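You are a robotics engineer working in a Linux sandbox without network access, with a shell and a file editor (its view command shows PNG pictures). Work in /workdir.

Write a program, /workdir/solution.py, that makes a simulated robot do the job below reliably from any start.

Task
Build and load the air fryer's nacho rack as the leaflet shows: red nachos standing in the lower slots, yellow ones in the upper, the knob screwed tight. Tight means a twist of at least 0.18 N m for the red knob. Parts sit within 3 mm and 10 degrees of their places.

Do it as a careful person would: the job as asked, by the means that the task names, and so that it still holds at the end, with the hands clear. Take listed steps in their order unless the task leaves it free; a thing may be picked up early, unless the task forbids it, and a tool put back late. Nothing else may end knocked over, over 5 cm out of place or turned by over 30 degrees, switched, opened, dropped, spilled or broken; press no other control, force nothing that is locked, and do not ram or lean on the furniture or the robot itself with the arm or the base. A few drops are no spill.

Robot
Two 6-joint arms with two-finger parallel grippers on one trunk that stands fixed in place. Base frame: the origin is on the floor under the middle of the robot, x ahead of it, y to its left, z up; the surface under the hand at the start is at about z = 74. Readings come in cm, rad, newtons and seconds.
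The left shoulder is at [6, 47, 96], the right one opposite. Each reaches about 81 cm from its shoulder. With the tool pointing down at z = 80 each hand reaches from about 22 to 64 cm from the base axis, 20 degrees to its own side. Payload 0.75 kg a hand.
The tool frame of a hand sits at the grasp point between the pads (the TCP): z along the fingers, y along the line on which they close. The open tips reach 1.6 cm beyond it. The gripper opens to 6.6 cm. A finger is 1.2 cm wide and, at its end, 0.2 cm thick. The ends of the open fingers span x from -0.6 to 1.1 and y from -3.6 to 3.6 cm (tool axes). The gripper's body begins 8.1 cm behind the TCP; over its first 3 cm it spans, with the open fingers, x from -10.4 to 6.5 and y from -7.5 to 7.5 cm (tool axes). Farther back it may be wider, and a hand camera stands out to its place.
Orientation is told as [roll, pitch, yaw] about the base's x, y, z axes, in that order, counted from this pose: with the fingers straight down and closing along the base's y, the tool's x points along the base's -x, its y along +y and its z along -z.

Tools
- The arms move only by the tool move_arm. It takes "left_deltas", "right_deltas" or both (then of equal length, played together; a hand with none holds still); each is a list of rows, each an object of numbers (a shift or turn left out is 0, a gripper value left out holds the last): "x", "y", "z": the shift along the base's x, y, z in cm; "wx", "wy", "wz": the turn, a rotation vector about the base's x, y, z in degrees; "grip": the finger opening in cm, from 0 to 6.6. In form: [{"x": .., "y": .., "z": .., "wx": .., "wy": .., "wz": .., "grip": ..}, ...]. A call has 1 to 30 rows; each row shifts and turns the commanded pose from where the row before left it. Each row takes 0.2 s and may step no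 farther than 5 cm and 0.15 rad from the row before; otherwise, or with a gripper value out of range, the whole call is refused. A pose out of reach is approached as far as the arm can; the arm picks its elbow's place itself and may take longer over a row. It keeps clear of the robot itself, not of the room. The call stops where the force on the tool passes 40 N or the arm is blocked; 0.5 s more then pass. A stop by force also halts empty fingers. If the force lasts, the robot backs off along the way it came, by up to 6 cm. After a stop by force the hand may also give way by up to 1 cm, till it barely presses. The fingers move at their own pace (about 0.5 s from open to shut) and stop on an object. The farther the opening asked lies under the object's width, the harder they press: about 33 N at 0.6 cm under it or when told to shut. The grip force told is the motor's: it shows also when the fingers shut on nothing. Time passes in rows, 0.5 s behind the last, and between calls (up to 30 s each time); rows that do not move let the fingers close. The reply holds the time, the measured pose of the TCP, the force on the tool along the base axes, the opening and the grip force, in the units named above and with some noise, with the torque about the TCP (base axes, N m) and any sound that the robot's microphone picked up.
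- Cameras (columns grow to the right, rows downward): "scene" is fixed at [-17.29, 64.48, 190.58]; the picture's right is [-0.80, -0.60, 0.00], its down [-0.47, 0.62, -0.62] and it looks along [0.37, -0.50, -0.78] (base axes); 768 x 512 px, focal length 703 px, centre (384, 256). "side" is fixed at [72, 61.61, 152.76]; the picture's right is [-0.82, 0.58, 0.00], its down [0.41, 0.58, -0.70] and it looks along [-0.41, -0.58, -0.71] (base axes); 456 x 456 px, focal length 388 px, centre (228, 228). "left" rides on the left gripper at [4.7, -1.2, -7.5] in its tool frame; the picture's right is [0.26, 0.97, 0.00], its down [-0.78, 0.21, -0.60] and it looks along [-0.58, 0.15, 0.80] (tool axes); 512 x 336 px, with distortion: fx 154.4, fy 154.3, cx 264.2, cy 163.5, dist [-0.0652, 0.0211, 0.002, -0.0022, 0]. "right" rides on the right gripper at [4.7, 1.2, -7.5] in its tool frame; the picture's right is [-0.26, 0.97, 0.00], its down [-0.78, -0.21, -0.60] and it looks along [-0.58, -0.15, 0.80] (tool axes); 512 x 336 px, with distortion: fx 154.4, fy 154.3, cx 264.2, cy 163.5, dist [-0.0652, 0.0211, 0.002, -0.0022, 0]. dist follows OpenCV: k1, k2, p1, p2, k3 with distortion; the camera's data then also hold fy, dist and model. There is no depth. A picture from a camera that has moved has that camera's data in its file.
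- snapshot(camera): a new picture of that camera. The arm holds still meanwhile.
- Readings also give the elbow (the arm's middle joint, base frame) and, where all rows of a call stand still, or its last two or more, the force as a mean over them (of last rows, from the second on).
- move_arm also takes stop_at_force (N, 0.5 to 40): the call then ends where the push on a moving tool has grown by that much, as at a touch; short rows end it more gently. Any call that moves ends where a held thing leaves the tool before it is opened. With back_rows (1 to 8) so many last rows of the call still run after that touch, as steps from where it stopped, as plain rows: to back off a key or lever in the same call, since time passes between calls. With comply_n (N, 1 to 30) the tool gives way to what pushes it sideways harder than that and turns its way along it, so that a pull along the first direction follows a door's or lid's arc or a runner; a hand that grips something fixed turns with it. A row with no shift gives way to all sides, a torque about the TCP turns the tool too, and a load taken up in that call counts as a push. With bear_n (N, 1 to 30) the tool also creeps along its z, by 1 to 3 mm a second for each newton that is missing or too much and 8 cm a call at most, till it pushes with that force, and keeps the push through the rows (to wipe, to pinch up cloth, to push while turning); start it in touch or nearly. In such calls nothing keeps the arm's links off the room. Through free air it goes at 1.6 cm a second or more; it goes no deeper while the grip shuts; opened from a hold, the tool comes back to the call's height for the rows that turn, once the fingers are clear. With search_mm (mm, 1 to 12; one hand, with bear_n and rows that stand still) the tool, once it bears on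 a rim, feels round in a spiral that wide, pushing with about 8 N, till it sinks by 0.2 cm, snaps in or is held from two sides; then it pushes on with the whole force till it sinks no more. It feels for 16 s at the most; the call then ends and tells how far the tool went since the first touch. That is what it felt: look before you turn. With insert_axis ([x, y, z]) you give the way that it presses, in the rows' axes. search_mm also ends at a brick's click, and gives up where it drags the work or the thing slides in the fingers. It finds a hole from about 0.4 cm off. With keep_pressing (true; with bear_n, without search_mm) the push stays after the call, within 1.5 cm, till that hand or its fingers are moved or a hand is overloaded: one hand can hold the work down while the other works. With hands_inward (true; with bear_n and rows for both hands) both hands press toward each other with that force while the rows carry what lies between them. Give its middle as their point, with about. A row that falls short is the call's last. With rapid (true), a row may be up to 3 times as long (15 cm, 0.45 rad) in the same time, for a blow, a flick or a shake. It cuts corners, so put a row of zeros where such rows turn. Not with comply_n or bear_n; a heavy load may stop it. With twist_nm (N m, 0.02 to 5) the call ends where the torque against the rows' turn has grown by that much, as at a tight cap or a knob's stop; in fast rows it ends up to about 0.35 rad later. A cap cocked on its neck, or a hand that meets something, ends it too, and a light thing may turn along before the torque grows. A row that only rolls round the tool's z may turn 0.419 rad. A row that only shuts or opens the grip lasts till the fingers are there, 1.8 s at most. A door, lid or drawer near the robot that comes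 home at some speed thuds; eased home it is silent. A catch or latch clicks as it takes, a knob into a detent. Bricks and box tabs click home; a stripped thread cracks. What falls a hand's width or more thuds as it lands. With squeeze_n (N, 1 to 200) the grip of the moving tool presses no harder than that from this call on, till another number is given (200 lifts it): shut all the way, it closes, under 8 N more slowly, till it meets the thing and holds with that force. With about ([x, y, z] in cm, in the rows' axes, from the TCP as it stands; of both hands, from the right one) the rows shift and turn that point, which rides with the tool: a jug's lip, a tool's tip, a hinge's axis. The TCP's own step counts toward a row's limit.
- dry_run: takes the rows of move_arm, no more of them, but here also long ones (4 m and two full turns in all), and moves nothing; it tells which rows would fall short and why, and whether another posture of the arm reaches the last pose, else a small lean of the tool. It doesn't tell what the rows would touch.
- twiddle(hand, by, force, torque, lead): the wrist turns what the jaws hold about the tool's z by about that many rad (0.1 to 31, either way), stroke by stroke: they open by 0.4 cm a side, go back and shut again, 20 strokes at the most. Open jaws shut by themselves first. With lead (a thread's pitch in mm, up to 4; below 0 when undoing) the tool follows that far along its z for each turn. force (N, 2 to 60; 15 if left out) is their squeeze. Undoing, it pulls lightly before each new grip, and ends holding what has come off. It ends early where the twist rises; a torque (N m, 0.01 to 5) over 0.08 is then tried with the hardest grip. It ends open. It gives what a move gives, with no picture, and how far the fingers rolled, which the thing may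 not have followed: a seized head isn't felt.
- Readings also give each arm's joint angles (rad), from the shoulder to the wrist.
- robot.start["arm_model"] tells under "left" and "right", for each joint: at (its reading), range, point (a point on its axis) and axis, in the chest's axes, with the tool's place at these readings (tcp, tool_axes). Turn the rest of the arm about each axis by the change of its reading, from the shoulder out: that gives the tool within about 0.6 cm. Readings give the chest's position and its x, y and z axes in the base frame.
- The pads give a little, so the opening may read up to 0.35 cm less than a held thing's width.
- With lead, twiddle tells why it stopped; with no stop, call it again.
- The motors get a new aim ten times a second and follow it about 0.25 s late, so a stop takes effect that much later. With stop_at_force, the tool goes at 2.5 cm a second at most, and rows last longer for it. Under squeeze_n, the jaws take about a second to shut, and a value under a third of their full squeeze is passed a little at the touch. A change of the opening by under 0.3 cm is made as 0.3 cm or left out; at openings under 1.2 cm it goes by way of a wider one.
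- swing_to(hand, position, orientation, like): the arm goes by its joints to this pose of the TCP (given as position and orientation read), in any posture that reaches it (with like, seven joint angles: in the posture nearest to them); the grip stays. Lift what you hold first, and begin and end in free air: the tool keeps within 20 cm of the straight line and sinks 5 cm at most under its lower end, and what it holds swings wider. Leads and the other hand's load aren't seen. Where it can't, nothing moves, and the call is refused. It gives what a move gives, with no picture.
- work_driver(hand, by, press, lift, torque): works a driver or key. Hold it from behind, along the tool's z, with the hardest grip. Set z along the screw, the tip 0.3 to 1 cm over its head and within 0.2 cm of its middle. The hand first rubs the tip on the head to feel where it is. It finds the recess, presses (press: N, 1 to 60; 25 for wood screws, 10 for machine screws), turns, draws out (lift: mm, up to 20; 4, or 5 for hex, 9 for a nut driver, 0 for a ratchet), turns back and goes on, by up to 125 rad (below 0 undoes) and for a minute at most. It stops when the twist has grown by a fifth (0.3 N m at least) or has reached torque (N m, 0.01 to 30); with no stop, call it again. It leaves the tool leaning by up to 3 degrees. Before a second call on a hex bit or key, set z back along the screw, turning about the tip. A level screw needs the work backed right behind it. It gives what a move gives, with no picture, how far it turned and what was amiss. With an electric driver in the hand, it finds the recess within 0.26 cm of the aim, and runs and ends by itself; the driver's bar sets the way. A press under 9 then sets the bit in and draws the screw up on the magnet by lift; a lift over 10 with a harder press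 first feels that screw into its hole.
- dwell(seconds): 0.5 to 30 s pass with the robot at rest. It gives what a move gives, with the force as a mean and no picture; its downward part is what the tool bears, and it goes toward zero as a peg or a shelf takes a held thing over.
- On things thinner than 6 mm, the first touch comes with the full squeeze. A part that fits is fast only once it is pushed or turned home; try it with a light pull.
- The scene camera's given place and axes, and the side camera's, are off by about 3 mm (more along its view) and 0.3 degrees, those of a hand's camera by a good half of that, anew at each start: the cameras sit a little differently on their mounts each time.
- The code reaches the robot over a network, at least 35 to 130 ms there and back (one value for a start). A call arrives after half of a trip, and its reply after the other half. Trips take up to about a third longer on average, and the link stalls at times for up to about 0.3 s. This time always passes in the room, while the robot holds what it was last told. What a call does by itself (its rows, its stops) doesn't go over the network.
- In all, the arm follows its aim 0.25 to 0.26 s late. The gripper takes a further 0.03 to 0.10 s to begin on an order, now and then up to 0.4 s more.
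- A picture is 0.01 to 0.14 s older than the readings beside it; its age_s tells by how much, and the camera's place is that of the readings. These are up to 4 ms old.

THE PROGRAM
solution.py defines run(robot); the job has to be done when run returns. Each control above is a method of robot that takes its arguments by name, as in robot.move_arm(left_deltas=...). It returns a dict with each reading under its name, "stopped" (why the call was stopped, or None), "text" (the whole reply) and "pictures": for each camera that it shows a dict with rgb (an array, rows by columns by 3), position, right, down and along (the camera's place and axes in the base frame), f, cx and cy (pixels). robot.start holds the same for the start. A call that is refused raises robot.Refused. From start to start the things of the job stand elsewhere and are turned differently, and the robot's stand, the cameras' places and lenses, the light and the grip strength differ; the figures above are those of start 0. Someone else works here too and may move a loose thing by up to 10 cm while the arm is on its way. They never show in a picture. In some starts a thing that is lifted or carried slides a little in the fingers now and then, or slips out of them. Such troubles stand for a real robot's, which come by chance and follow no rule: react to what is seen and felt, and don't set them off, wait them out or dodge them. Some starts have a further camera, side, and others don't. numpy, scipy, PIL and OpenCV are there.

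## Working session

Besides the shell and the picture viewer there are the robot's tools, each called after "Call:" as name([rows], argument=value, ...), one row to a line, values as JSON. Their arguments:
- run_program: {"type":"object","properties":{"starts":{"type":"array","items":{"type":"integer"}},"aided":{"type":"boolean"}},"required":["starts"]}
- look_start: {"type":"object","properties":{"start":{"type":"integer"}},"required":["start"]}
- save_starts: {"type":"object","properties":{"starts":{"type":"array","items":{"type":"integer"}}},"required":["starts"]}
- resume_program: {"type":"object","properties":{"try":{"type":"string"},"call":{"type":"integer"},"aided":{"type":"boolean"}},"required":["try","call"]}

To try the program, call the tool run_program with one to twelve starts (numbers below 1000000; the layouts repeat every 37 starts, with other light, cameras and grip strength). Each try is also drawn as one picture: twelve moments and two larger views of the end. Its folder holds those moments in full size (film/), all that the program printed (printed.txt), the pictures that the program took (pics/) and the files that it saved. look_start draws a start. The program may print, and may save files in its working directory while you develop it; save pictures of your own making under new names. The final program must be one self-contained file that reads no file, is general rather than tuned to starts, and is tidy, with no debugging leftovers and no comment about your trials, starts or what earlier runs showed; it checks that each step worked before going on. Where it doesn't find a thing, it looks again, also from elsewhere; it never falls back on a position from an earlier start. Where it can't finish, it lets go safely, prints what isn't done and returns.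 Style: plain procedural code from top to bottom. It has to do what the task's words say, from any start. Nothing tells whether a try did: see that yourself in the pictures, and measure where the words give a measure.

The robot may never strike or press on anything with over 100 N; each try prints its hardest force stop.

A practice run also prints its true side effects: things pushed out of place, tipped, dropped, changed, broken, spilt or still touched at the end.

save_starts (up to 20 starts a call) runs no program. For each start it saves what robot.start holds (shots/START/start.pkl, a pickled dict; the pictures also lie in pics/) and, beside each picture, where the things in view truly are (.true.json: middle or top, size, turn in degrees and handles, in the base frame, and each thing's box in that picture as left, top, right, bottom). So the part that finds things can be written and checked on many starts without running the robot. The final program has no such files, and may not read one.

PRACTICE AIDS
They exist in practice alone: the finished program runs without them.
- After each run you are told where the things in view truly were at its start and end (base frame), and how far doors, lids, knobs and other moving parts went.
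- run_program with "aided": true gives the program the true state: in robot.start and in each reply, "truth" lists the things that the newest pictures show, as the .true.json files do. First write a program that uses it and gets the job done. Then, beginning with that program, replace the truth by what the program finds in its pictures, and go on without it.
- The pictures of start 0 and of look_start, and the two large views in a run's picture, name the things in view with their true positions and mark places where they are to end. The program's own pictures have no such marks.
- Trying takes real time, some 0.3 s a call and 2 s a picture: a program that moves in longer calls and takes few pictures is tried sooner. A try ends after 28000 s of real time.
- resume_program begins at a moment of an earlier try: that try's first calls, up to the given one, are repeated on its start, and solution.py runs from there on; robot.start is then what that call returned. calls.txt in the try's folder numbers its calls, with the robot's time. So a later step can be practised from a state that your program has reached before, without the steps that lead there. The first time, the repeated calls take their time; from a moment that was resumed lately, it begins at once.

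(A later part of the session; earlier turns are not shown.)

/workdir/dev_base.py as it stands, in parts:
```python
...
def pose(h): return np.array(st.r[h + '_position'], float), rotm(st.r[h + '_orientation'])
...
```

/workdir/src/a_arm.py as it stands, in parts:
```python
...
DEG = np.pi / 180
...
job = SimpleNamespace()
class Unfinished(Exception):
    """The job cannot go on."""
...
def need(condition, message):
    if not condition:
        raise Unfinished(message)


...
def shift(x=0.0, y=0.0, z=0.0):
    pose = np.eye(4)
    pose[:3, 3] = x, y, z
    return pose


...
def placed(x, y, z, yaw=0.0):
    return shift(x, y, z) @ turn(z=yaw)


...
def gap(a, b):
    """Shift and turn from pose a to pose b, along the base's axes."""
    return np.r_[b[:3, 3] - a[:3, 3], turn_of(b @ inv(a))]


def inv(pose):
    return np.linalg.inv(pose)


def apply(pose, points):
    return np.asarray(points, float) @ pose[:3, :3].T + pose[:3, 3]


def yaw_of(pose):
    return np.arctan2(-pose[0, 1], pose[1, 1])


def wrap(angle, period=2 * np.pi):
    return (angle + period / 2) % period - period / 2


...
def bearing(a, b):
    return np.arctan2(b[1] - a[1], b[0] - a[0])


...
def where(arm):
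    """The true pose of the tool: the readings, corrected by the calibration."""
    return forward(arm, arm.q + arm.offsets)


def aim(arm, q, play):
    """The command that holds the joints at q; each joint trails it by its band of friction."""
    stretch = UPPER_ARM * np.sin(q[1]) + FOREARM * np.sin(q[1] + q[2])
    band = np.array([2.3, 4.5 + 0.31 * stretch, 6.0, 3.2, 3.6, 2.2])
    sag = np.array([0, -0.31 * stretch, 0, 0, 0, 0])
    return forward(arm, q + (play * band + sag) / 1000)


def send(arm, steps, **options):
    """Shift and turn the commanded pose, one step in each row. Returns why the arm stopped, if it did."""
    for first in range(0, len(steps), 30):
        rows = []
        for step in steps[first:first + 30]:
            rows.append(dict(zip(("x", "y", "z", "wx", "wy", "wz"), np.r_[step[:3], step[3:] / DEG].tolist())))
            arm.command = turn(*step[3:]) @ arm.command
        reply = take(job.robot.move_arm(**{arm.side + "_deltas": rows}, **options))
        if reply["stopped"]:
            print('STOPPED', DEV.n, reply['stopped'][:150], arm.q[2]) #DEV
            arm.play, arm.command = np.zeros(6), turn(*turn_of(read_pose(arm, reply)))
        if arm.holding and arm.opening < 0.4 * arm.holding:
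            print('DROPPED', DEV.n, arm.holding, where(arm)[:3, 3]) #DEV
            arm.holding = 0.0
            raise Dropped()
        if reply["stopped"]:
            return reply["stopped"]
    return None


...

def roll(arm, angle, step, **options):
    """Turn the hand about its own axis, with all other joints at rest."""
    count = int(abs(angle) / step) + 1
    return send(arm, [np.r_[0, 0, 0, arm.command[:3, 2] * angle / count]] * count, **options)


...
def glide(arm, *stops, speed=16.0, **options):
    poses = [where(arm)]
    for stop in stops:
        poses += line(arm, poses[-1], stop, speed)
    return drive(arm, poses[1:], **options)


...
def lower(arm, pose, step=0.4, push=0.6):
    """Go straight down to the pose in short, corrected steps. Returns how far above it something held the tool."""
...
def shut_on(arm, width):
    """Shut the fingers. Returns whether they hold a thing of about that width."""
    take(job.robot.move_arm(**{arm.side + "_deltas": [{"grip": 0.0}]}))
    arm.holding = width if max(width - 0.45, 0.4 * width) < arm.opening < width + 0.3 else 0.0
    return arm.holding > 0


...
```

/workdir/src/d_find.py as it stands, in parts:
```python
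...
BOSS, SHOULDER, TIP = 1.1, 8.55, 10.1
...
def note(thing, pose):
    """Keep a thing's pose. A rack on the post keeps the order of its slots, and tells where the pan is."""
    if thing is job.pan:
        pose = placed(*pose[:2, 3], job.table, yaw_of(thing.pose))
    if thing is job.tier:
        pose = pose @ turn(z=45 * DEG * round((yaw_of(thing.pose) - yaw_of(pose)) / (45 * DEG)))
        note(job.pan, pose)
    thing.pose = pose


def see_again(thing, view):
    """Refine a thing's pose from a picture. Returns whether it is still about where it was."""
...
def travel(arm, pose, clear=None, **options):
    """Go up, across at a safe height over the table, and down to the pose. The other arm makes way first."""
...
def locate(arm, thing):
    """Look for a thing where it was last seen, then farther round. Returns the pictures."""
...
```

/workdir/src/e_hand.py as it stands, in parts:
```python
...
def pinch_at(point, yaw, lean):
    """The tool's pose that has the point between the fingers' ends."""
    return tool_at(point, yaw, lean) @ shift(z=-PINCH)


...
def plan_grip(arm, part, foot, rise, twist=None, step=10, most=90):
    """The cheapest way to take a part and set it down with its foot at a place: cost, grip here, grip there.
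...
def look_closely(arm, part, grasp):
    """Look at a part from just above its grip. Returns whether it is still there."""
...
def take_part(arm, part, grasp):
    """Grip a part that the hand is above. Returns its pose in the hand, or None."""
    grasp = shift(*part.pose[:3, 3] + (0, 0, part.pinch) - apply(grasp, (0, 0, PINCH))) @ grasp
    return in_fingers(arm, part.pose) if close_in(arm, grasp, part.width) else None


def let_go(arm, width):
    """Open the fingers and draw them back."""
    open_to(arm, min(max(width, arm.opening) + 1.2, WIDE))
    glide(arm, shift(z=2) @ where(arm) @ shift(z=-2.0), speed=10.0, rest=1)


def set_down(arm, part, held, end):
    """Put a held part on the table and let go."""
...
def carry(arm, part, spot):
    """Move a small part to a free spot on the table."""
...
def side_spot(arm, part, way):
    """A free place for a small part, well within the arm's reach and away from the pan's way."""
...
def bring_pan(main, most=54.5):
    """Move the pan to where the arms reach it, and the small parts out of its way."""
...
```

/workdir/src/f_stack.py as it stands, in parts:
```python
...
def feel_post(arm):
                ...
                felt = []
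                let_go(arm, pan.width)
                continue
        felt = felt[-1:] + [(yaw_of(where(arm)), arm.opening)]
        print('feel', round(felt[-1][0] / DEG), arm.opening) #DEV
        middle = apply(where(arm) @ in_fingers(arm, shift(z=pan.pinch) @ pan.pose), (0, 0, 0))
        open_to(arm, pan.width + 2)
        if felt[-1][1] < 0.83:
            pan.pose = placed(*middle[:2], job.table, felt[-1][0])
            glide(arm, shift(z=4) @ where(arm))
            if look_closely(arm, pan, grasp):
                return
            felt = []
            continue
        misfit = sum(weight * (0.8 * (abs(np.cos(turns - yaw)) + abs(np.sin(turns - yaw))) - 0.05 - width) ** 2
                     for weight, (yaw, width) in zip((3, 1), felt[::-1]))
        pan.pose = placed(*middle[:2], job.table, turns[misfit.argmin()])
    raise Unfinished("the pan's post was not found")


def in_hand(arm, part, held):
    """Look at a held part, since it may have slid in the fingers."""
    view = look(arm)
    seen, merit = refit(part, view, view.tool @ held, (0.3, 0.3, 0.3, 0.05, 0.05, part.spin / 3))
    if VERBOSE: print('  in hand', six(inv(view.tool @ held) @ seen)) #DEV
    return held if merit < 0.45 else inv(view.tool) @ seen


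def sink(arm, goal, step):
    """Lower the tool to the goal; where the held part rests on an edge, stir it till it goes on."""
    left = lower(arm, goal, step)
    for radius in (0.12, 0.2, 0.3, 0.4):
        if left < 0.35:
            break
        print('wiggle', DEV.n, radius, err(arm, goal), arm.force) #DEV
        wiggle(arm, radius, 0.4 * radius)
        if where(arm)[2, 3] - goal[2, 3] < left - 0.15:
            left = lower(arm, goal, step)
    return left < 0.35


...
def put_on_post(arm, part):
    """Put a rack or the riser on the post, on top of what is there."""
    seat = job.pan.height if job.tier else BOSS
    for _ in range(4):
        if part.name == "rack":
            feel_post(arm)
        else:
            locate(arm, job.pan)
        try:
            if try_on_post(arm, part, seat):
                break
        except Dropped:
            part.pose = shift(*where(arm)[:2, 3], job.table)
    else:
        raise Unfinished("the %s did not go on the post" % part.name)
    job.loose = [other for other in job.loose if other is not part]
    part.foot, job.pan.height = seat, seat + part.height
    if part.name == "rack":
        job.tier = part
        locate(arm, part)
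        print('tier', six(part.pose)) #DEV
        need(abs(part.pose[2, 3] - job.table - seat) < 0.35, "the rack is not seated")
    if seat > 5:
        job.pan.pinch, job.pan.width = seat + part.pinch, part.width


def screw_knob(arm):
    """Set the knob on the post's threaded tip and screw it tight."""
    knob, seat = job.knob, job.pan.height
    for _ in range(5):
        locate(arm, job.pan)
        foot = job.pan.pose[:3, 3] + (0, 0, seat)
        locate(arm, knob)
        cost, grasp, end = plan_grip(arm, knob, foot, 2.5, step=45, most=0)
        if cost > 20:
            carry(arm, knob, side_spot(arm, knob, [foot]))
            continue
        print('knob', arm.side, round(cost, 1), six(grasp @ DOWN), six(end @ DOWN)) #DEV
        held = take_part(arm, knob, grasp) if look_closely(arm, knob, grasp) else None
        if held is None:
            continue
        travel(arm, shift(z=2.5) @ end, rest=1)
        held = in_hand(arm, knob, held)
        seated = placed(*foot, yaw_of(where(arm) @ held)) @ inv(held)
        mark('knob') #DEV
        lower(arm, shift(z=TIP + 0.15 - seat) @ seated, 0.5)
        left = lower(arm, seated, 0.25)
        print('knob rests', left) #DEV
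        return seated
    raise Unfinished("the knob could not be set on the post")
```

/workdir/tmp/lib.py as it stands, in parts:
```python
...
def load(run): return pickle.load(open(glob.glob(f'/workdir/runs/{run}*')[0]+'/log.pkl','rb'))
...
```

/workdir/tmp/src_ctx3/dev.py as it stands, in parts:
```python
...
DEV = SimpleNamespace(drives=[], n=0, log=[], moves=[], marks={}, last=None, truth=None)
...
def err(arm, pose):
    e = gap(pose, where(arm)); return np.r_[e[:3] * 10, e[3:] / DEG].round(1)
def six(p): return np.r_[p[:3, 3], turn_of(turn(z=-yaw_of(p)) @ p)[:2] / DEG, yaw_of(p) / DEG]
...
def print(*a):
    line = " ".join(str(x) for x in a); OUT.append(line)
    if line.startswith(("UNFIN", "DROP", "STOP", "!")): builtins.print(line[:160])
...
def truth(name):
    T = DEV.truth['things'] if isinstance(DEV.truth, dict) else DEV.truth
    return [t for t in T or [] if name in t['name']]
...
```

Call:
resume_program(try="029_start0", call=405, aided=true)

```text
start 0: the program ran to its end; ended at 708 s after 115 calls; force stops 0; side effects: none; picture: runs/030_start0/film.png
truly, at the start (base frame, cm): black drip pan middle [47.0, -3.0, 79.1], turned -90.0 degrees; round slotted rack middle [45.4, 17.8, 75.0], turned -90.0 degrees; round slotted rack middle [46.2, -24.8, 75.0], turned 82.0 degrees; black riser middle [29.5, -22.1, 75.8], turned -97.0 degrees; red chilli nacho middle [28.4, 35.7, 77.5], turned -88.0 degrees; red chilli nacho middle [34.6, 35.9, 77.5], turned -88.0 degrees; red chilli nacho middle [37.7, 36.0, 77.5], turned -88.0 degrees; red chilli nacho middle [47.0, 36.4, 77.5], turned -88.0 degrees; red chilli nacho middle [40.3, -40.7, 77.5], turned -92.0 degrees; red chilli nacho middle [49.6, -40.9, 77.5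], turned -92.0 degrees; red chilli nacho middle [52.7, -41.0, 77.5], turned -92.0 degrees; red chilli nacho middle [58.9, -41.2, 77.5], turned -92.0 degrees; yellow corn nacho middle [31.5, 35.8, 77.5], turned -88.0 degrees; yellow corn nacho middle [40.8, 36.2, 77.5], turned -88.0 degrees; yellow corn nacho middle [43.9, 36.3, 77.5], turned -88.0 degrees; yellow corn nacho middle [50.1, 36.5, 77.5], turned -88.0 degrees
truly, at the end (base frame, cm): black drip pan middle [34.4, -1.4, 79.1], turned -132.0 degrees; round slotted rack middle [34.4, -1.5, 81.8], turned -130.0 degrees; round slotted rack middle [34.4, -1.5, 76.1], turned 52.0 degrees; black riser middle [34.4, -1.5, 79.0], turned -102.0 degrees; red chilli nacho middle [33.8, 3.7, 77.7], turned -83.0 degrees; red chilli nacho middle [30.2, 1.5, 77.7], turned -38.0 degrees; red chilli nacho middle [37.6, 2.6, 77.7], turned -128.0 degrees; red chilli nacho middle [39.7, -0.9, 77.7], turned 7.0 degrees; red chilli nacho middle [31.4, -5.4, 77.7], turned -128.0 degrees; red chilli nacho middle [29.3, -2.1, 77.7], turned -173.0 degrees; red chilli nacho middle [35.3, -6.7, 77.7], turned -83.0 degrees; yellow corn nacho middle [31.3, 35.8, 77.5], turned -88.0 degrees; yellow corn nacho middle [40.6, 36.2, 77.5], turned -88.0 degrees; yellow corn nacho middle [43.7, 36.3, 77.5], turned -88.0 degrees; yellow corn nacho middle [49.9, 36.5, 77.5], turned -88.0 degrees; yellow corn nacho middle [37.2, -40.6, 77.5], turned -91.0 degrees
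STOPPED 481 stopped in row 5 (right hand): the torque grew by the amount asked; the commanded pose is now the measured one 0.8560640983452104
```

```bash
cd /workdir && cat runs/030*/out.txt | cut -c1-190
```

```text
   truth [([34.0, -0.8, 79.1], -117.0)] knob [33.6  -0.03 83.4   0.    0.02 48.26] 0.5
start 407 q5 0.133 pos [33.49 -0.07 86.59] lag [  8. -15.   8.] tq -0.02 Fz 12.6 2.76 
fwd 409 q5 2.604 pos [33.52  0.03 86.53] lag [-8.  6. 19.] tq 0.02 Fz 3.4 2.76 
open 411 q5 2.61 pos [33.85 -0.17 86.52] lag [-12.  23.   9.] tq 0.0 Fz 2.2 3.59 
   truth [([34.0, -0.8, 79.1], -117.0)] knob [ 33.68  -0.06  83.39   0.01  -0.02 -93.54] 0.43
back 413 q5 -2.092 pos [34.15 -0.38 86.54] lag [ 24.  17. -10.] tq -0.04 Fz -1.1 3.56 
shut 415 q5 -2.1 pos [34.22 -0.13 86.56] lag [ 1.  6. -3.] tq -0.02 Fz 3.1 2.55 
fwd 417 q5 2.602 pos [33.82  0.25 86.57] lag [ 4. -5. 22.] tq 0.01 Fz 4.0 2.55 
open 419 q5 2.614 pos [34.03 -0.23 86.53] lag [-11.  21.   3.] tq 0.0 Fz -0.3 3.56 
   truth [([34.3, -1.3, 79.1], -128.0)] knob [ 33.96  -0.51  83.4   -0.04   0.03 -97.76] 0.5
back 421 q5 -2.094 pos [34.12 -0.41 86.44] lag [21. 18. -8.] tq 0.01 Fz 0.7 3.56 
shut 423 q5 -2.104 pos [34.14 -0.47 86.45] lag [11. 11.  0.] tq -0.01 Fz 7.9 2.73 
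fwd 425 q5 2.602 pos [34.06 -0.15 86.32] lag [ 0.  3. 14.] tq 0.04 Fz 6.4 2.7 
open 427 q5 2.611 pos [34.15 -0.21 86.29] lag [-5. 18.  5.] tq -0.03 Fz 0.7 3.59 
   truth [([34.5, -1.2, 79.1], -127.0)] knob [  34.15   -0.43   83.35   -0.05    0.04 -102.79] 0.67
back 429 q5 -2.095 pos [34.03 -0.42 86.18] lag [ 22.  23. -10.] tq 0.02 Fz -0.5 3.59 
shut 431 q5 -2.103 pos [34.04 -0.41 86.18] lag [ 7. 12. -1.] tq 0.0 Fz 6.6 2.73 
fwd 433 q5 2.604 pos [34.05 -0.37 86.05] lag [-3. 16. 12.] tq 0.07 Fz 3.4 2.7 
open 435 q5 2.615 pos [34.08 -0.32 86.04] lag [-9. 25.  1.] tq 0.03 Fz 1.9 3.59 
   truth [([34.5, -1.2, 79.1], -127.0)] knob [ 34.16  -0.4   83.31  -0.07   0.04 -98.6 ] 0.71
back 437 q5 -2.094 pos [34.08 -0.5  85.95] lag [ 25.  21. -11.] tq -0.03 Fz -2.1 3.59 
shut 439 q5 -2.106 pos [34.08 -0.43 86.07] lag [ 8. 12.  1.] tq -0.04 Fz 4.0 2.68 
fwd 441 q5 2.6 pos [34.02 -0.39 85.96] lag [-2.  7. 13.] tq 0.11 Fz 2.1 2.68 
open 443 q5 2.608 pos [34.04 -0.5  85.97] lag [-10.  28.   6.] tq 0.02 Fz -0.9 3.59 
   truth [([34.5, -1.2, 79.1], -127.0)] knob [  34.15   -0.44   83.19   -0.01    0.01 -101.65] 0.7
back 445 q5 -2.1 pos [34.04 -0.49 86.08] lag [23. 20. -5.] tq -0.01 Fz -0.8 3.59 
shut 447 q5 -2.106 pos [34.08 -0.44 86.13] lag [ 8. 11. -1.] tq -0.04 Fz 9.6 2.68 
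fwd 449 q5 2.603 pos [34.04 -0.38 86.02] lag [-1.  8. 11.] tq 0.02 Fz 9.2 2.65 
open 451 q5 2.612 pos [34.04 -0.41 86.01] lag [-8. 23.  2.] tq 0.01 Fz 1.5 3.67 
   truth [([34.5, -1.2, 79.1], -127.0)] knob [ 34.14  -0.4   83.18   0.04   0.02 -99.91] 0.78
back 453 q5 -2.1 pos [34.1  -0.59 85.99] lag [24. 23. -8.] tq -0.01 Fz -1.2 3.67 
shut 455 q5 -2.109 pos [34.13 -0.45 86.04] lag [ 4. 10.  2.] tq -0.03 Fz 3.9 2.65 
fwd 457 q5 2.611 pos [34.05 -0.34 85.95] lag [ 0.  9. 10.] tq 0.04 Fz 6.2 2.65 
open 459 q5 2.615 pos [34.11 -0.42 85.91] lag [-5. 26.  6.] tq -0.02 Fz -0.7 3.64 
   truth [([34.5, -1.2, 79.1], -127.0)] knob [ 34.15  -0.43  83.07  -0.02   0.04 -98.16] 0.76
back 461 q5 -2.09 pos [34.02 -0.67 85.7 ] lag [ 27.  23. -11.] tq 0.01 Fz -1.9 3.64 
shut 463 q5 -2.097 pos [34.06 -0.51 85.78] lag [ 9.  9. -1.] tq -0.06 Fz 5.2 2.63 
fwd 465 q5 2.606 pos [34.02 -0.53 85.69] lag [-0. 12.  8.] tq 0.05 Fz 1.5 2.65 
open 467 q5 2.613 pos [34.   -0.56 85.74] lag [-9. 29.  3.] tq 0.02 Fz -0.7 3.64 
   truth [([34.5, -1.3, 79.1], -127.0)] knob [  34.13   -0.5    83.03    0.04    0.01 -100.01] 0.78
back 469 q5 -2.095 pos [33.99 -0.58 85.65] lag [ 24.  23. -10.] tq 0.02 Fz -0.9 3.64 
shut 471 q5 -2.105 pos [34.   -0.52 85.65] lag [ 8. 12.  0.] tq -0.02 Fz 10.1 2.65 
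fwd 473 q5 2.608 pos [34.03 -0.56 85.56] lag [-0. 15.  7.] tq 0.09 Fz 2.5 2.65 
open 475 q5 2.614 pos [34.05 -0.56 85.42] lag [-8. 29.  2.] tq -0.03 Fz 1.1 3.64 
   truth [([34.5, -1.3, 79.1], -127.0)] knob [ 34.12  -0.53  82.96   0.04   0.04 -98.35] 0.84
back 477 q5 -2.089 pos [33.95 -0.72 85.27] lag [ 28.  23. -16.] tq -0.05 Fz -1.7 3.64 
shut 479 q5 -2.102 pos [33.99 -0.65 85.28] lag [15. 16. -3.] tq -0.02 Fz 1.6 2.6 
STOPPED 481 stopped in row 5 (right hand): the torque grew by the amount asked; the commanded pose is now the measured one 0.8560640983452104
fwd 481 q5 -1.356 pos [34.03 -0.59 85.23] lag [-0.  0. -0.] tq -0.35 Fz -0.1 2.6 stopped in row 5 (right hand): the torque grew by the amount asked; the commanded pose is now the me
MARK snug 481 t 674.5
step 483 q5 -1.361 pos [34.03 -0.6  85.23] lag [-0.  1. 31.] tq 0.0 Fz 0.5 2.6 
step 485 q5 -1.354 pos [34.03 -0.6  85.23] lag [ 0. -1. 51.] tq 0.29 Fz 0.2 2.6 
step 487 q5 -1.334 pos [34.03 -0.6  85.23] lag [-1. -0. 57.] tq 0.32 Fz -0.1 2.6 
   truth [([34.5, -1.4, 79.1], -128.0)] knob [ 34.17  -0.78  82.93   0.01  -0.05 126.46] 0.82
step 490 q5 -1.307 pos [34.03 -0.59 85.22] lag [-0. -1. 57.] tq 0.35 Fz 0.3 2.6 
step 492 q5 -1.28 pos [34.03 -0.59 85.22] lag [-1. -1. 56.] tq 0.36 Fz 0.1 2.6 
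step 494 q5 -1.261 pos [34.03 -0.59 85.22] lag [ 0. -2. 63.] tq 0.37 Fz -0.4 2.6 
   truth [([34.5, -1.4, 79.1], -128.0)] knob [ 34.16  -0.81  82.95   0.    -0.04 125.02] 0.75
step 497 q5 -1.235 pos [34.03 -0.59 85.22] lag [-1. -1. 63.] tq 0.43 Fz 0.3 2.57 
step 499 q5 -1.204 pos [34.02 -0.6  85.22] lag [ 0. -2. 59.] tq 0.34 Fz 1.1 2.57 
step 501 q5 -1.175 pos [34.01 -0.6  85.22] lag [ 1. -3. 57.] tq 0.31 Fz -1.2 2.57 
   truth [([34.5, -1.4, 79.1], -129.0)] knob [ 34.15  -0.84  82.96   0.01  -0.05 118.35] 0.71
step 504 q5 -1.155 pos [34.01 -0.61 85.21] lag [-0. -4. 64.] tq 0.41 Fz -0.1 2.57 
step 506 q5 -1.121 pos [33.99 -0.62 85.22] lag [ 1. -5. 56.] tq 0.28 Fz -0.6 2.57 
step 508 q5 -1.089 pos [33.95 -0.61 85.2 ] lag [ 0. -7. 52.] tq 0.29 Fz 1.0 2.57 
   truth [([34.4, -1.4, 79.1], -132.0)] knob [ 34.04  -0.85  82.97  -0.    -0.04 115.97] 0.79
step 511 q5 -1.072 pos [33.96 -0.62 85.19] lag [ 1. -7. 61.] tq 0.41 Fz 2.2 2.57 
step 513 q5 -1.053 pos [33.96 -0.62 85.19] lag [ 1. -8. 68.] tq 0.49 Fz -0.5 2.57 
step 515 q5 -1.022 pos [33.96 -0.61 85.19] lag [-2. -8. 65.] tq 0.45 Fz 0.6 2.57 
   truth [([34.4, -1.4, 79.1], -132.0)] knob [ 34.04  -0.86  82.93   0.    -0.03 110.18] 0.78
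open 517 q5 -0.992 pos [33.96 -0.61 85.19] lag [-2. -7. 34.] tq 0.01 Fz -0.4 3.98 
   truth [([34.4, -1.4, 79.1], -132.0)] knob [ 34.02  -0.83  82.93   0.06  -0.04 110.21] 0.8
   truth [([34.4, -1.4, 79.1], -132.0)] knob [ 34.03  -0.75  82.8   -0.01  -0.05 112.64] 0.82
```

```bash
cd /workdir
sed -n '129,286p' runs/029*/out.txt | grep -v "lower\|refit stand" | cut -c1-120; sed -n '334,344p' runs/029*/out.txt
```

```text
nacho 167 left red stand 0 -> 3 lean 0 cost 2.4
  nacho [ 0.02  0.02 -0.    0.06  0.11 -0.58] 0.77 34
  took 0.13 [-0.7  0.1 -1.1 -0.1  0.2  0.3]
  nacho [-0.06 -0.01  0.23  0.24  0.55 -0.21] 0.56 15
  refit rack [ 33.58  -0.31  75.23   0.18   0.74 -23.17] 0.95 61
  set [-0.8  0.4 -0.4  0.2  0.2 -0.2]
  refit rack [ 33.67  -0.27  75.34  -0.11  -0.11 -23.31] 0.78 97
  chroma -57
  nacho [ 0.02  0.05 -0.   -0.18  0.11 -0.64] 0.9 38
nacho 188 left red stand 2 -> 4 lean 0 cost 3.7
  nacho [ 0.01 -0.01 -0.   -0.31 -0.1   0.09] 0.67 31
  took 0.13 [-0.2 -0.8 -0.5 -0.1  0.1  0.3]
  nacho [-0.1  -0.01  0.22  0.24 -0.04 -0.17] 0.57 16
  refit rack [ 33.61  -0.3   75.37  -0.24  -0.03 -23.33] 0.98 83
  set [ 0.1  0.5 -1.3  0.1 -0.1 -0.1]
  refit rack [ 33.63  -0.31  75.37  -0.27  -0.   -25.2 ] 0.84 102
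  chroma -53
  nacho [-0.12  0.03 -0.    0.7   0.14 -0.15] 0.72 29
nacho 208 left red stand 3 -> 2 lean 0 cost 4.5
  nacho [ 0.03  0.02 -0.    0.31  0.14 -0.45] 0.71 34
  took 0.13 [ 0.1  0.  -0.4  0.4 -0.1 -0. ]
  nacho [-0.04 -0.01  0.28  0.21 -2.23 -0.25] 0.54 14
  refit rack [ 33.62  -0.32  75.33  -0.39  -0.09 -25.13] 0.94 68
  set [ 0.1  0.7 -1.3 -0.   0.2  0.1]
  refit rack [ 33.66  -0.31  75.35  -0.51  -0.29 -25.41] 0.75 84
  chroma -45
  nacho [ 0.14  0.05 -0.   -0.89  0.18 -0.08] 0.73 30
nacho 227 left red stand 6 -> 1 lean 0 cost 5.1
  nacho [-0.01  0.   -0.    0.53 -0.01 -1.17] 0.67 32
  took 0.13 [-0.4 -0.  -0.1  0.1  0.5  0. ]
  nacho [-0.08 -0.01  0.22  0.24 -0.03 -0.2 ] 0.56 15
  refit rack [ 33.61  -0.35  75.29  -0.03  -0.12 -25.34] 0.87 188
  set [ 0.6 -0.1 -0.2 -0.2 -0.3 -0.3]
  refit rack [ 33.67  -0.3   75.31   0.13   0.09 -24.72] 0.92 195
  chroma -46
  nacho [ 0.11 -0.07 -0.   -0.28 -0.06 -0.73] 0.71 30
nacho 249 right red stand 1 -> 6 lean 0 cost 3.0
  nacho [ 0.    0.01 -0.   -0.43 -0.2   0.  ] 0.84 32
  took 0.13 [-0.9 -0.1 -1.  -0.  -0.1  0.1]
  nacho [ 0.03 -0.   -0.01 -0.08  1.12 -0.  ] 0.56 15
  refit rack [ 33.62  -0.09  75.21   0.57   0.17 -24.23] 0.92 60
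  set [ 0.1 -0.2  3.6  0.3 -0.3 -0.1]
  refit rack [ 33.61  -0.07  75.13  -0.15   0.81 -23.45] 0.82 63
  chroma -61
  nacho [-0.28  0.05 -0.    0.02  0.09  0.1 ] 0.8 28
nacho 272 right red stand 4 -> 5 lean 0 cost 4.3
  nacho [-0.02 -0.03  0.   -0.61 -0.07 -0.14] 0.77 36
  took 0.13 [-0.  -1.  -0.8 -0.3  0.4  0.2]
  nacho [ 0.13 -0.01  0.15  0.11  0.95  0.11] 0.6 15
  refit rack [ 33.61  -0.09  75.11   0.06   0.6  -23.48] 0.97 88
  set [-0.5 -0.  -0.   0.1 -0.  -0.1]
  refit rack [ 33.62  -0.09  75.09  -0.08   0.52 -23.63] 0.83 88
  chroma -50
  nacho [-0.02  0.06  0.   -0.28 -0.    0.32] 0.68 25
nacho 292 right red stand 5 -> 7 lean 0 cost 4.8
  nacho [-0.    0.   -0.    0.04  0.14  0.69] 0.85 40
  took 0.13 [ 1.  -0.8 -0.9 -0.2 -0.1  0.1]
  nacho [ 0.04 -0.    0.1   0.04  2.63  0.11] 0.52 13
  refit rack [ 33.63  -0.08  75.13  -0.18   0.18 -23.57] 0.99 75
  set [-0.3  0.6 -0.3  0.2  0.  -0. ]
  refit rack [ 33.58  -0.09  75.13  -0.06   0.26 -22.16] 0.83 88
  chroma -49
  nacho [ 0.07 -0.03 -0.    0.31  0.06 -0.52] 0.76 29
nacho 313 right red stand 7 -> 0 lean 0 cost 5.5
  nacho [-0.01  0.    0.   -0.53 -0.08  0.28] 0.84 41
  took 0.13 [ 1.   0.6 -1.7  0.1  0.3 -0.3]
  nacho [ 0.25 -0.    0.05  0.06  0.11 -0.04] 0.52 13
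  refit rack [ 33.62  -0.1   75.13   0.16   0.03 -22.22] 0.99 212
  set [ 0.  -0.2  0.3  0.2  0.1  0.1]
  refit rack [ 33.64  -0.08  75.11   0.15  -0.1  -22.27] 0.96 199
  chroma -46
  nacho [ 0.21 -0.06  0.   -0.01 -0.01  0.27] 0.62 24
MARK knob 397 t 533.9
  lower 398 0.2 [ 0.3  0.4  6.3 -1.4  0.8 -0. ] [-5.2 -9.6  0.2] 2.76
  lower 399 0.5 [ 0.3  0.6  3.2 -1.3  0.8 -0. ] [1.2 2.9 4.4] 2.76
  lower 400 0.32 [-0.6  0.2 -1.9 -1.4  0.6  0.2] [-0.7 -2.   3.3] 2.76
  lower 401 0.25 [-0.7  0.7  9.3 -1.   0.6  0.2] [1.4 4.4 3.6] 2.76
  lower 402 0.25 [-1.1  0.5  7.5 -1.   0.7  0.1] [ 5.  11.8 12. ] 2.76
  lower 403 0.25 [-1.1  0.4  7.5 -0.6  0.4  0. ] [ 3.7  9.4 13.3] 2.76
  lower 404 0.25 [-1.   0.5  7.5 -0.5  0.4  0. ] [ 0.   5.6 14.2] 2.76
  lower 405 0.25 [-1.   0.5  7.4  0.   0.   0. ] [-2.1  6.6 17.8] 2.76
knob rests 0.7375719943031669
MARK knobset 405 t 540.9
```

```bash
cd /workdir && python3 - <<'E'
import pickle,glob
M=pickle.load(open(glob.glob(f'/workdir/runs/025*')[0]+'/mov.pkl','rb'))
for n,_,kw,o in M:
    if o['stopped']: print(n,o['stopped']); print([l for l in o['text'].split('\n') if not l.startswith(('left','right','chest'))], o.keys())
E
cat tmp/lay.py | head -30; python3 tmp/lay.py 2>/dev/null | head -40 | cut -c1-170
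```

```text
103 stopped in row 7 (right hand): the held thing left the tool; the commanded pose is now the measured one
['clock: 173.9', 'stopped in row 7 (right hand): the held thing left the tool; the commanded pose is now the measured one'] dict_keys(['stopped', 'text', 'clock', 'left_position', 'left_orientation', 'left_contact_force', 'left_wrist_torque', 'left_opening', 'left_finger_force', 'left_joint angles', 'left_elbow', 'right_position', 'right_orientation', 'right_contact_force', 'right_wrist_torque', 'right_opening', 'right_finger_force', 'right_joint angles', 'right_elbow', "right joints allow a turn about the tool's z of", 'chest position', 'chest axes', 'stopped in row 7 (right hand)'])
486 stopped in row 5 (left hand): the held thing left the tool; the commanded pose is now the measured one
['clock: 660.4', 'stopped in row 5 (left hand): the held thing left the tool; the commanded pose is now the measured one'] dict_keys(['stopped', 'text', 'clock', 'left_position', 'left_orientation', 'left_contact_force', 'left_wrist_torque', 'left_opening', 'left_finger_force', 'left_joint angles', 'left_elbow', 'right_position', 'right_orientation', 'right_contact_force', 'right_wrist_torque', 'right_opening', 'right_finger_force', 'right_joint angles', 'right_elbow', "left joints allow a turn about the tool's z of", 'chest position', 'chest axes', 'stopped in row 5 (left hand)'])
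import json,glob,pickle,numpy as np
def things(s):
    T=[]
    for f in glob.glob(f'shots/{s}/pics/*.true.json'):
        for t in json.load(open(f))['things']:
            if not any(u['name']==t['name'] and np.allclose(u['centre'],t['centre'],atol=.3) for u in T): T.append(t)
    return T
SH={'L':np.array([6,47]),'R':np.array([6,-47])}
if __name__=='__main__':
  for s in range(37):
    T=things(s); st=pickle.load(open(f'shots/{s}/start.pkl','rb'))
    g=lambda n:[t for t in T if n in t['name']]
    d=lambda t,h:np.linalg.norm(np.array(t['centre'][:2])-SH[h])
    pan=g('pan')[0]; R=sorted(g('rack'),key=lambda t:-t['centre'][1]); ri=g('riser')
    N=g('nacho'); NL=[t for t in N if t['centre'][1]>pan['centre'][1]]; NR=[t for t in N if t['centre'][1]<pan['centre'][1]]
    f=lambda t:'(%3.0f,%3.0f)'%tuple(t['centre'][:2])
    rng=lambda N:'x%2.0f-%2.0f y%3.0f'%(min(t['centre'][0] for t in N),max(t['centre'][0] for t in N),np.mean([t['centre'][1] for t in N])) if N else '-'
    print('%2d'%s,'z',pan['foot_top_z'][0],'pan',f(pan),'%2.0f %2.0f'%(d(pan,'L'),d(pan,'R')),'rk',*[f(t)+'%2.0f'%d(t,'L' if t['centre'][1]>pan['centre'][1] else 'R') for t in R],'ris',*[f(t)+'%2.0f %2.0f'%(d(t,'L'),d(t,'R')) for t in ri],'|',rng(NL),'|',rng(NR),np.round(st['chest position'],1),'side' in st['pictures'])
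 0 z 74.0 pan ( 47, -3) 65 60 rk ( 45, 18)49 ( 46,-25)46 ris ( 30,-22)73 34 | x28-50 y 36 | x40-59 y-41 [-0. -0. 96.] True
 1 z 74.0 pan ( 47, -3) 65 60 rk ( 38, 16)44 ( 38,-23)40 ris ( 57, 20)58 84 | x39-60 y 35 | x36-55 y-39 [ 0.  0. 96.] True
 2 z 74.0 pan ( 47, -8) 69 57 rk ( 41, 16)46 ( 40,-28)39 ris ( 32,-10)63 45 | x41-63 y 32 | x34-52 y-46 [-0. -0. 96.] True
 3 z 74.0 pan ( 44,  1) 60 61 rk ( 59, 21)59 ( 51,-19)53 ris ( 31, -4)57 49 | x44-66 y 36 | x43-61 y-34 [-0.  0. 96.] True
 4 z 74.0 pan ( 42, 12) 50 69 rk ( 36, 32)33 ( 33, -8)47 ris ( 56,  3)66 71 | x30-51 y 49 | x41-59 y-24 [ 0. -0. 96.] True
 5 z 74.0 pan ( 47,  2) 61 64 rk ( 38, 24)39 ( 36,-17)42 ris ( 56, 18)58 82 | x35-56 y 42 | x38-57 y-34 [-0.  0. 96.] True
 6 z 74.0 pan ( 57,  2) 68 71 rk ( 50, 23)50 ( 48,-18)51 ris ( 66, 15)68 86 | x52-73 y 39 | x40-59 y-35 [-0. -0. 96.] True
 7 z 74.0 pan ( 52,  2) 64 67 rk ( 42, 22)44 ( 44,-17)49 ris ( 67,-13)86 70 | x35-56 y 39 | x35-54 y-34 [ 0.  0. 96.] True
 8 z 74.0 pan ( 47, -3) 65 60 rk ( 37, 18)42 ( 45,-23)46 ris ( 59, 18)61 84 | x33-55 y 35 | x41-59 y-41 [-0. -0. 96.] True
 9 z 74.0 pan ( 52,  2) 64 67 rk ( 42, 23)43 ( 46,-19)48 ris ( 60, 17)62 84 | x43-64 y 41 | x38-57 y-37 [-0.  0. 96.] True
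10 z 74.0 pan ( 52,  2) 64 67 rk ( 42, 23)43 ( 42,-18)46 ris ( 33,  6)49 59 | x44-65 y 41 | x39-57 y-34 [-0. -0. 96.] True
11 z 74.0 pan ( 47, -3) 65 60 rk ( 38, 16)44 ( 40,-23)42 ris ( 54, 12)60 76 | x35-56 y 34 | x36-54 y-41 [ 0.  0. 96.] True
12 z 74.0 pan ( 52, -8) 72 60 rk ( 44, 12)52 ( 42,-28)41 ris ( 35, -9)63 48 | x34-55 y 30 | x42-61 y-45 [-0.  0. 96.] True
13 z 74.0 pan ( 57,  7) 65 74 rk ( 48, 27)46 ( 55,-15)59 ris ( 64, 21)63 89 | x41-63 y 47 | x45-64 y-31 [-0. -0. 96.] True
14 z 74.0 pan ( 57, -3) 71 67 rk ( 48, 18)51 ( 48,-23)48 ris ( 40, -6)63 53 | x44-65 y 37 | x48-66 y-41 [ 0. -0. 96.] True
15 z 74.0 pan ( 49, -8) 70 59 rk ( 51, 13)57 ( 46,-28)45 ris ( 30, 10)44 62 | x31-52 y 30 | x38-57 y-46 [-0. -0. 96.] True
16 z 74.0 pan ( 62,  7) 69 78 rk ( 53, 28)51 ( 53,-13)58 ris ( 50,  2)62 66 | x54-75 y 45 | x50-68 y-30 [-0.  0. 96.] True
17 z 74.0 pan ( 52, -8) 72 60 rk ( 43, 11)51 ( 44,-27)43 ris ( 32, 25)34 77 | x38-59 y 30 | x38-57 y-45 [-0.  0. 96.] True
18 z 74.0 pan ( 47, -3) 65 60 rk ( 35, 17)42 ( 38,-23)40 ris ( 30, -9)61 45 | x41-62 y 36 | x38-57 y-40 [ 0. -0. 96.] True
19 z 74.0 pan ( 52,  7) 61 71 rk ( 45, 27)44 ( 43,-13)51 ris ( 40, 10)50 66 | x33-55 y 45 | x45-64 y-31 [ 0. -0. 96.] True
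20 z 74.0 pan ( 57, -4) 72 67 rk ( 45, 19)48 ( 47,-23)47 ris ( 64, 21)63 89 | x47-69 y 37 | x49-68 y-41 [-0. -0. 96.] True
21 z 74.0 pan ( 52, -3) 68 64 rk ( 57, 18)58 ( 50,-26)49 ris ( 34,-18)71 40 | x38-59 y 35 | x42-60 y-41 [-0. -0. 96.] True
22 z 74.0 pan ( 47,  7) 57 68 rk ( 36, 27)36 ( 38,-12)47 ris ( 34,  4)51 58 | x28-49 y 45 | x38-57 y-31 [ 0.  0. 96.] True
23 z 74.0 pan ( 47,  7) 57 68 rk ( 42, 29)40 ( 47,-14)53 ris ( 33,  4)50 58 | x36-58 y 46 | x35-54 y-29 [-0.  0. 96.] True
24 z 74.0 pan ( 57, -3) 71 67 rk ( 49, 18)52 ( 45,-23)46 ris ( 44, -4)64 57 | x43-64 y 36 | x48-67 y-40 [-0.  0. 96.] True
25 z 74.0 pan ( 47,  7) 57 68 rk ( 37, 30)36 ( 38,-12)47 ris ( 63,  3)72 76 | x33-55 y 47 | x41-60 y-28 [ 0.  0. 96.] True
26 z 74.0 pan ( 57,  2) 68 71 rk ( 46, 22)47 ( 46,-18)49 ris ( 41,  3)56 61 | x40-61 y 41 | x47-66 y-34 [-0. -0. 96.] True
27 z 74.0 pan ( 52, -8) 72 60 rk ( 49, 15)53 ( 49,-30)47 ris ( 64, -7)80 71 | x44-66 y 32 | x51-70 y-47 [ 0. -0. 96.] True
28 z 74.0 pan ( 47,  7) 57 68 rk ( 39, 28)38 ( 38,-13)46 ris ( 61,  3)71 74 | x42-63 y 46 | x35-54 y-30 [-0.  0. 96.] True
29 z 74.0 pan ( 47, -3) 65 60 rk ( 37, 17)43 ( 38,-22)41 ris ( 62,  1)72 74 | x36-58 y 36 | x37-56 y-38 [-0. -0. 96.] True
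30 z 74.0 pan ( 47,  7) 57 68 rk ( 38, 27)38 ( 37,-12)47 ris ( 32,  6)49 59 | x37-59 y 47 | x32-51 y-30 [ 0. -0. 96.] True
31 z 74.0 pan ( 56, -8) 74 64 rk ( 44, 12)51 ( 48,-28)46 ris ( 42,-11)68 51 | x48-69 y 28 | x48-67 y-43 [ 0. -0. 96.] True
32 z 74.0 pan ( 48, -8) 69 58 rk ( 45, 13)52 ( 40,-27)39 ris ( 31, 14)42 66 | x34-55 y 32 | x34-53 y-44 [-0.  0. 96.] True
33 z 74.0 pan ( 47, -3) 65 60 rk ( 39, 19)43 ( 38,-23)40 ris ( 35, -3)58 52 | x33-55 y 36 | x37-56 y-39 [ 0. -0. 96.] True
34 z 74.0 pan ( 52,  7) 61 71 rk ( 42, 28)41 ( 45,-13)52 ris ( 60, 27)58 92 | x42-63 y 46 | x37-55 y-30 [-0. -0. 96.] True
35 z 74.0 pan ( 47, -8) 69 57 rk ( 38, 12)47 ( 38,-29)36 ris ( 35, -7)61 49 | x32-53 y 29 | x37-55 y-47 [ 0.  0. 96.] True
36 z 74.0 pan ( 57, -3) 71 67 rk ( 46, 17)50 ( 50,-23)50 ris ( 59, 11)64 79 | x42-64 y 34 | x43-61 y-40 [-0. -0. 96.] True
```

```bash
cd /workdir && cp -r src tmp/src_ctx4 && python3 - <<'E'
def sub(path, old, new, n=1):
    s=open(path).read(); assert s.count(old)>=1, (path, old); open(path,'w').write(s.replace(old,new,n))
a='src/a_arm.py'
sub(a,'''        if arm.holding and arm.opening < 0.4 * arm.holding:''','''        if arm.holding and (arm.opening < 0.4 * arm.holding or "left the tool" in (reply["stopped"] or "")):''')
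sub(a,'''def roll(arm, angle, step, **options):
    """Turn the hand about its own axis, with all other joints at rest."""
    count = int(abs(angle) / step) + 1
    return send(arm, [np.r_[0, 0, 0, arm.command[:3, 2] * angle / count]] * count, **options)
''','''def roll(arm, angle, count, rest=0, **options):
    """Turn the hand about its own axis in so many rows, with all other joints at rest."""
    return send(arm, [np.r_[0, 0, 0, arm.command[:3, 2] * angle / count]] * count + [np.zeros(6)] * rest, **options)


def bear(arm, level):
    """Press down from the shoulder alone. At level 1 the arm is about to sink; each level more adds some 4 N."""
    before, arm.play = arm.play, np.r_[arm.play[0], level, arm.play[2:]]
    send(arm, [gap(aim(arm, arm.q, before), aim(arm, arm.q, arm.play))])
''')
sub(a,'''    arm.holding = width if max(width - 0.45, 0.4 * width) < arm.opening < width + 0.3 else 0.0''','''    arm.holding = arm.opening if max(width - 0.45, 0.05) < arm.opening < width + 0.3 else 0.0''')
d='src/d_find.py'
sub(d,'''        pose = placed(*pose[:2, 3], job.table, yaw_of(thing.pose))
''','''        pose = placed(*pose[:3, 3], yaw_of(thing.pose))
''')
sub(d,'''        note(job.pan, pose)
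    thing.pose = pose''','''        note(job.pan, shift(z=-thing.foot) @ pose)
    thing.pose = pose''')
f='src/f_stack.py'
s=open(f).read()
s=s.replace('''def sink(arm, goal, step):''','''def sink(arm, goal, step, slack=0.55):''').replace("if left < 0.35:","if left < slack:").replace("return left < 0.35","return left < slack")
s=s.replace("job.table - seat) < 0.35","job.table - seat) < 0.55")
s=s.replace("pan.pose = placed(*middle[:2], job.table, felt[-1][0])","pan.pose = placed(*middle[:2], pan.pose[2, 3], felt[-1][0])").replace("pan.pose = placed(*middle[:2], job.table, turns[misfit.argmin()])","pan.pose = placed(*middle[:2], pan.pose[2, 3], turns[misfit.argmin()])")
s=s[:s.index("def screw_knob(arm):")]
s+='''# ---------------------------------------------------------------- the knob

THREAD, TIGHT = 0.55, 0.26


def set_knob(arm):
    """Take the knob and set it on the post's threaded tip. Returns its pose in the hand, or None."""
    knob, seat = job.knob, job.pan.height
    locate(arm, job.pan)
    foot = job.pan.pose[:3, 3] + (0, 0, seat + THREAD)
    locate(arm, knob)
    cost, grasp, end = plan_grip(arm, knob, foot, 2.0, step=45, most=0)
    print('knob', arm.side, round(cost, 1)) #DEV
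    if cost > 20:
        carry(arm, knob, side_spot(arm, knob, [foot]))
        return None
    held = take_part(arm, knob, grasp) if look_closely(arm, knob, grasp) else None
    if held is None:
        return None
    grasp = where(arm)
    travel(arm, shift(z=2.0) @ end, rest=1)
    held = in_hand(arm, knob, held)
    resting = placed(*foot, yaw_of(where(arm) @ held)) @ inv(held)
    lower(arm, shift(z=TIP + 0.15 - seat - THREAD) @ resting, 0.5)
    if sink(arm, resting, 0.25, 0.4):
        print('knob rests', err(arm, resting)) #DEV
        return held
    glide(arm, shift(z=2.0) @ end, speed=5.0)
    set_down(arm, knob, held, grasp)
    return None


def regrip_knob(arm):
    """Grip the knob on the post anew, with the wrist turned far back. Returns its pose in the hand, or None."""
    knob = job.knob
    for _ in range(3):
        yaw = bearing(arm.shoulder, knob.pose[:3, 3]) + 125 * DEG
        grasp = pinch_at(apply(knob.pose, (0, 0, knob.pinch)), yaw + wrap(yaw_of(knob.pose) - yaw, 45 * DEG), 0)
        held = take_part(arm, knob, grasp) if look_closely(arm, knob, grasp) else None
        if held is not None:
            return held
        locate(arm, job.pan)
        bring_pan(arm)
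        knob.pose = placed(*job.pan.pose[:2, 3], knob.pose[2, 3], yaw_of(knob.pose))
    return None


def tighten(arm, friction):
    """Turn on in small steps, pressing so that the pan stays. Returns whether the twist has come up to TIGHT."""
    bear(arm, 2.2)
    twists = [0.0, 0.0]
    while len(twists) < 16 and np.mean(twists[-3:]) < TIGHT:
        roll(arm, 1.5 * DEG, 1, rest=3)
        twists.append(arm.twist - friction)
    print('tighten', np.array(twists[2:]), 'friction', round(friction, 2)) #DEV
    return np.mean(twists[-3:]) >= TIGHT


def turn_knob(arm, held):
    """Screw the knob down stroke by stroke. Returns whether it is tight."""
    knob, frictions, tight = job.knob, [], False
    for _ in range(20):
        bear(arm, 1.3)
        roll(arm, 0.1, 1, rest=3)
        frictions.append(arm.twist)
        if roll(arm, 2.55 - arm.q[5], 30, twist_nm=0.12):
            tight = tighten(arm, max(np.median(frictions), 0.03))
        knob.pose = where(arm) @ held
        print('stroke', DEV.n, 'q5', round(arm.q[5], 2), six(knob.pose), 'over seat', round(knob.pose[2, 3] - job.pan.pose[2, 3] - job.pan.height, 2), round(frictions[-1], 2), arm.opening, [(t['centre'], t['yaw']) for t in truth('pan')]) #DEV
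        bear(arm, 0.3)
        let_go(arm, knob.width)
        held = None if tight else regrip_knob(arm)
        if held is None:
            return tight
    let_go(arm, knob.width)
    raise Unfinished("the knob does not come tight")


def screw_knob(arm):
    """Screw the knob on the post, tight."""
    knob = job.knob
    for _ in range(6):
        try:
            held = set_knob(arm)
            if held is None:
                continue
            job.loose = [other for other in job.loose if other is not knob]
            knob.foot, job.top = job.pan.height, job.pan.height + knob.height
            if turn_knob(arm, held):
                break
        except Dropped:
            pass
        knob.foot, knob.pose = 0.0, shift(*where(arm)[:2, 3], job.table)
    else:
        raise Unfinished("the knob did not go on the post")
    job.pan.pinch, job.pan.width = knob.foot + knob.pinch, knob.width
    view = locate(arm, job.pan)[-1]
    see_again(knob, view)
    print('knob over seat', knob.pose[2, 3] - job.pan.pose[2, 3] - knob.foot) #DEV
    need(knob.pose[2, 3] - job.pan.pose[2, 3] < knob.foot + 0.4, "the knob is tight but not down on the rack")


'''
open(f,'w').write(s)
E
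grep -n "job.table" src/e_hand.py src/f_stack.py src/g_nacho.py
```

```text
src/e_hand.py:28:    things = np.array(obstacles(without) + [(*job.pan.pose[:2, 3], 0.3 if job.top == TIP else 1.4, job.table + job.top)])
src/e_hand.py:30:    foreign = at_cells(job.floor.room, points) + 0.3 * (points[:, 2] - job.table)
src/e_hand.py:32:                    points[len(fingers):, 2].min() - job.table)
src/e_hand.py:39:    without = [part, job.pan] if foot[2] > job.table + 0.5 else [part]
src/e_hand.py:116:    part.pose = placed(*pose[:2, 3], job.table, yaw_of(pose))
src/e_hand.py:132:                part.pose = shift(*where(arm)[:2, 3], job.table)
src/e_hand.py:206:        pose = placed(*pose[:2, 3], job.table, yaw_of(pose))
src/f_stack.py:105:            part.pose = shift(*where(arm)[:2, 3], job.table)
src/f_stack.py:114:        need(abs(part.pose[2, 3] - job.table - seat) < 0.55, "the rack is not seated")
src/f_stack.py:211:        knob.foot, knob.pose = 0.0, shift(*where(arm)[:2, 3], job.table)
```

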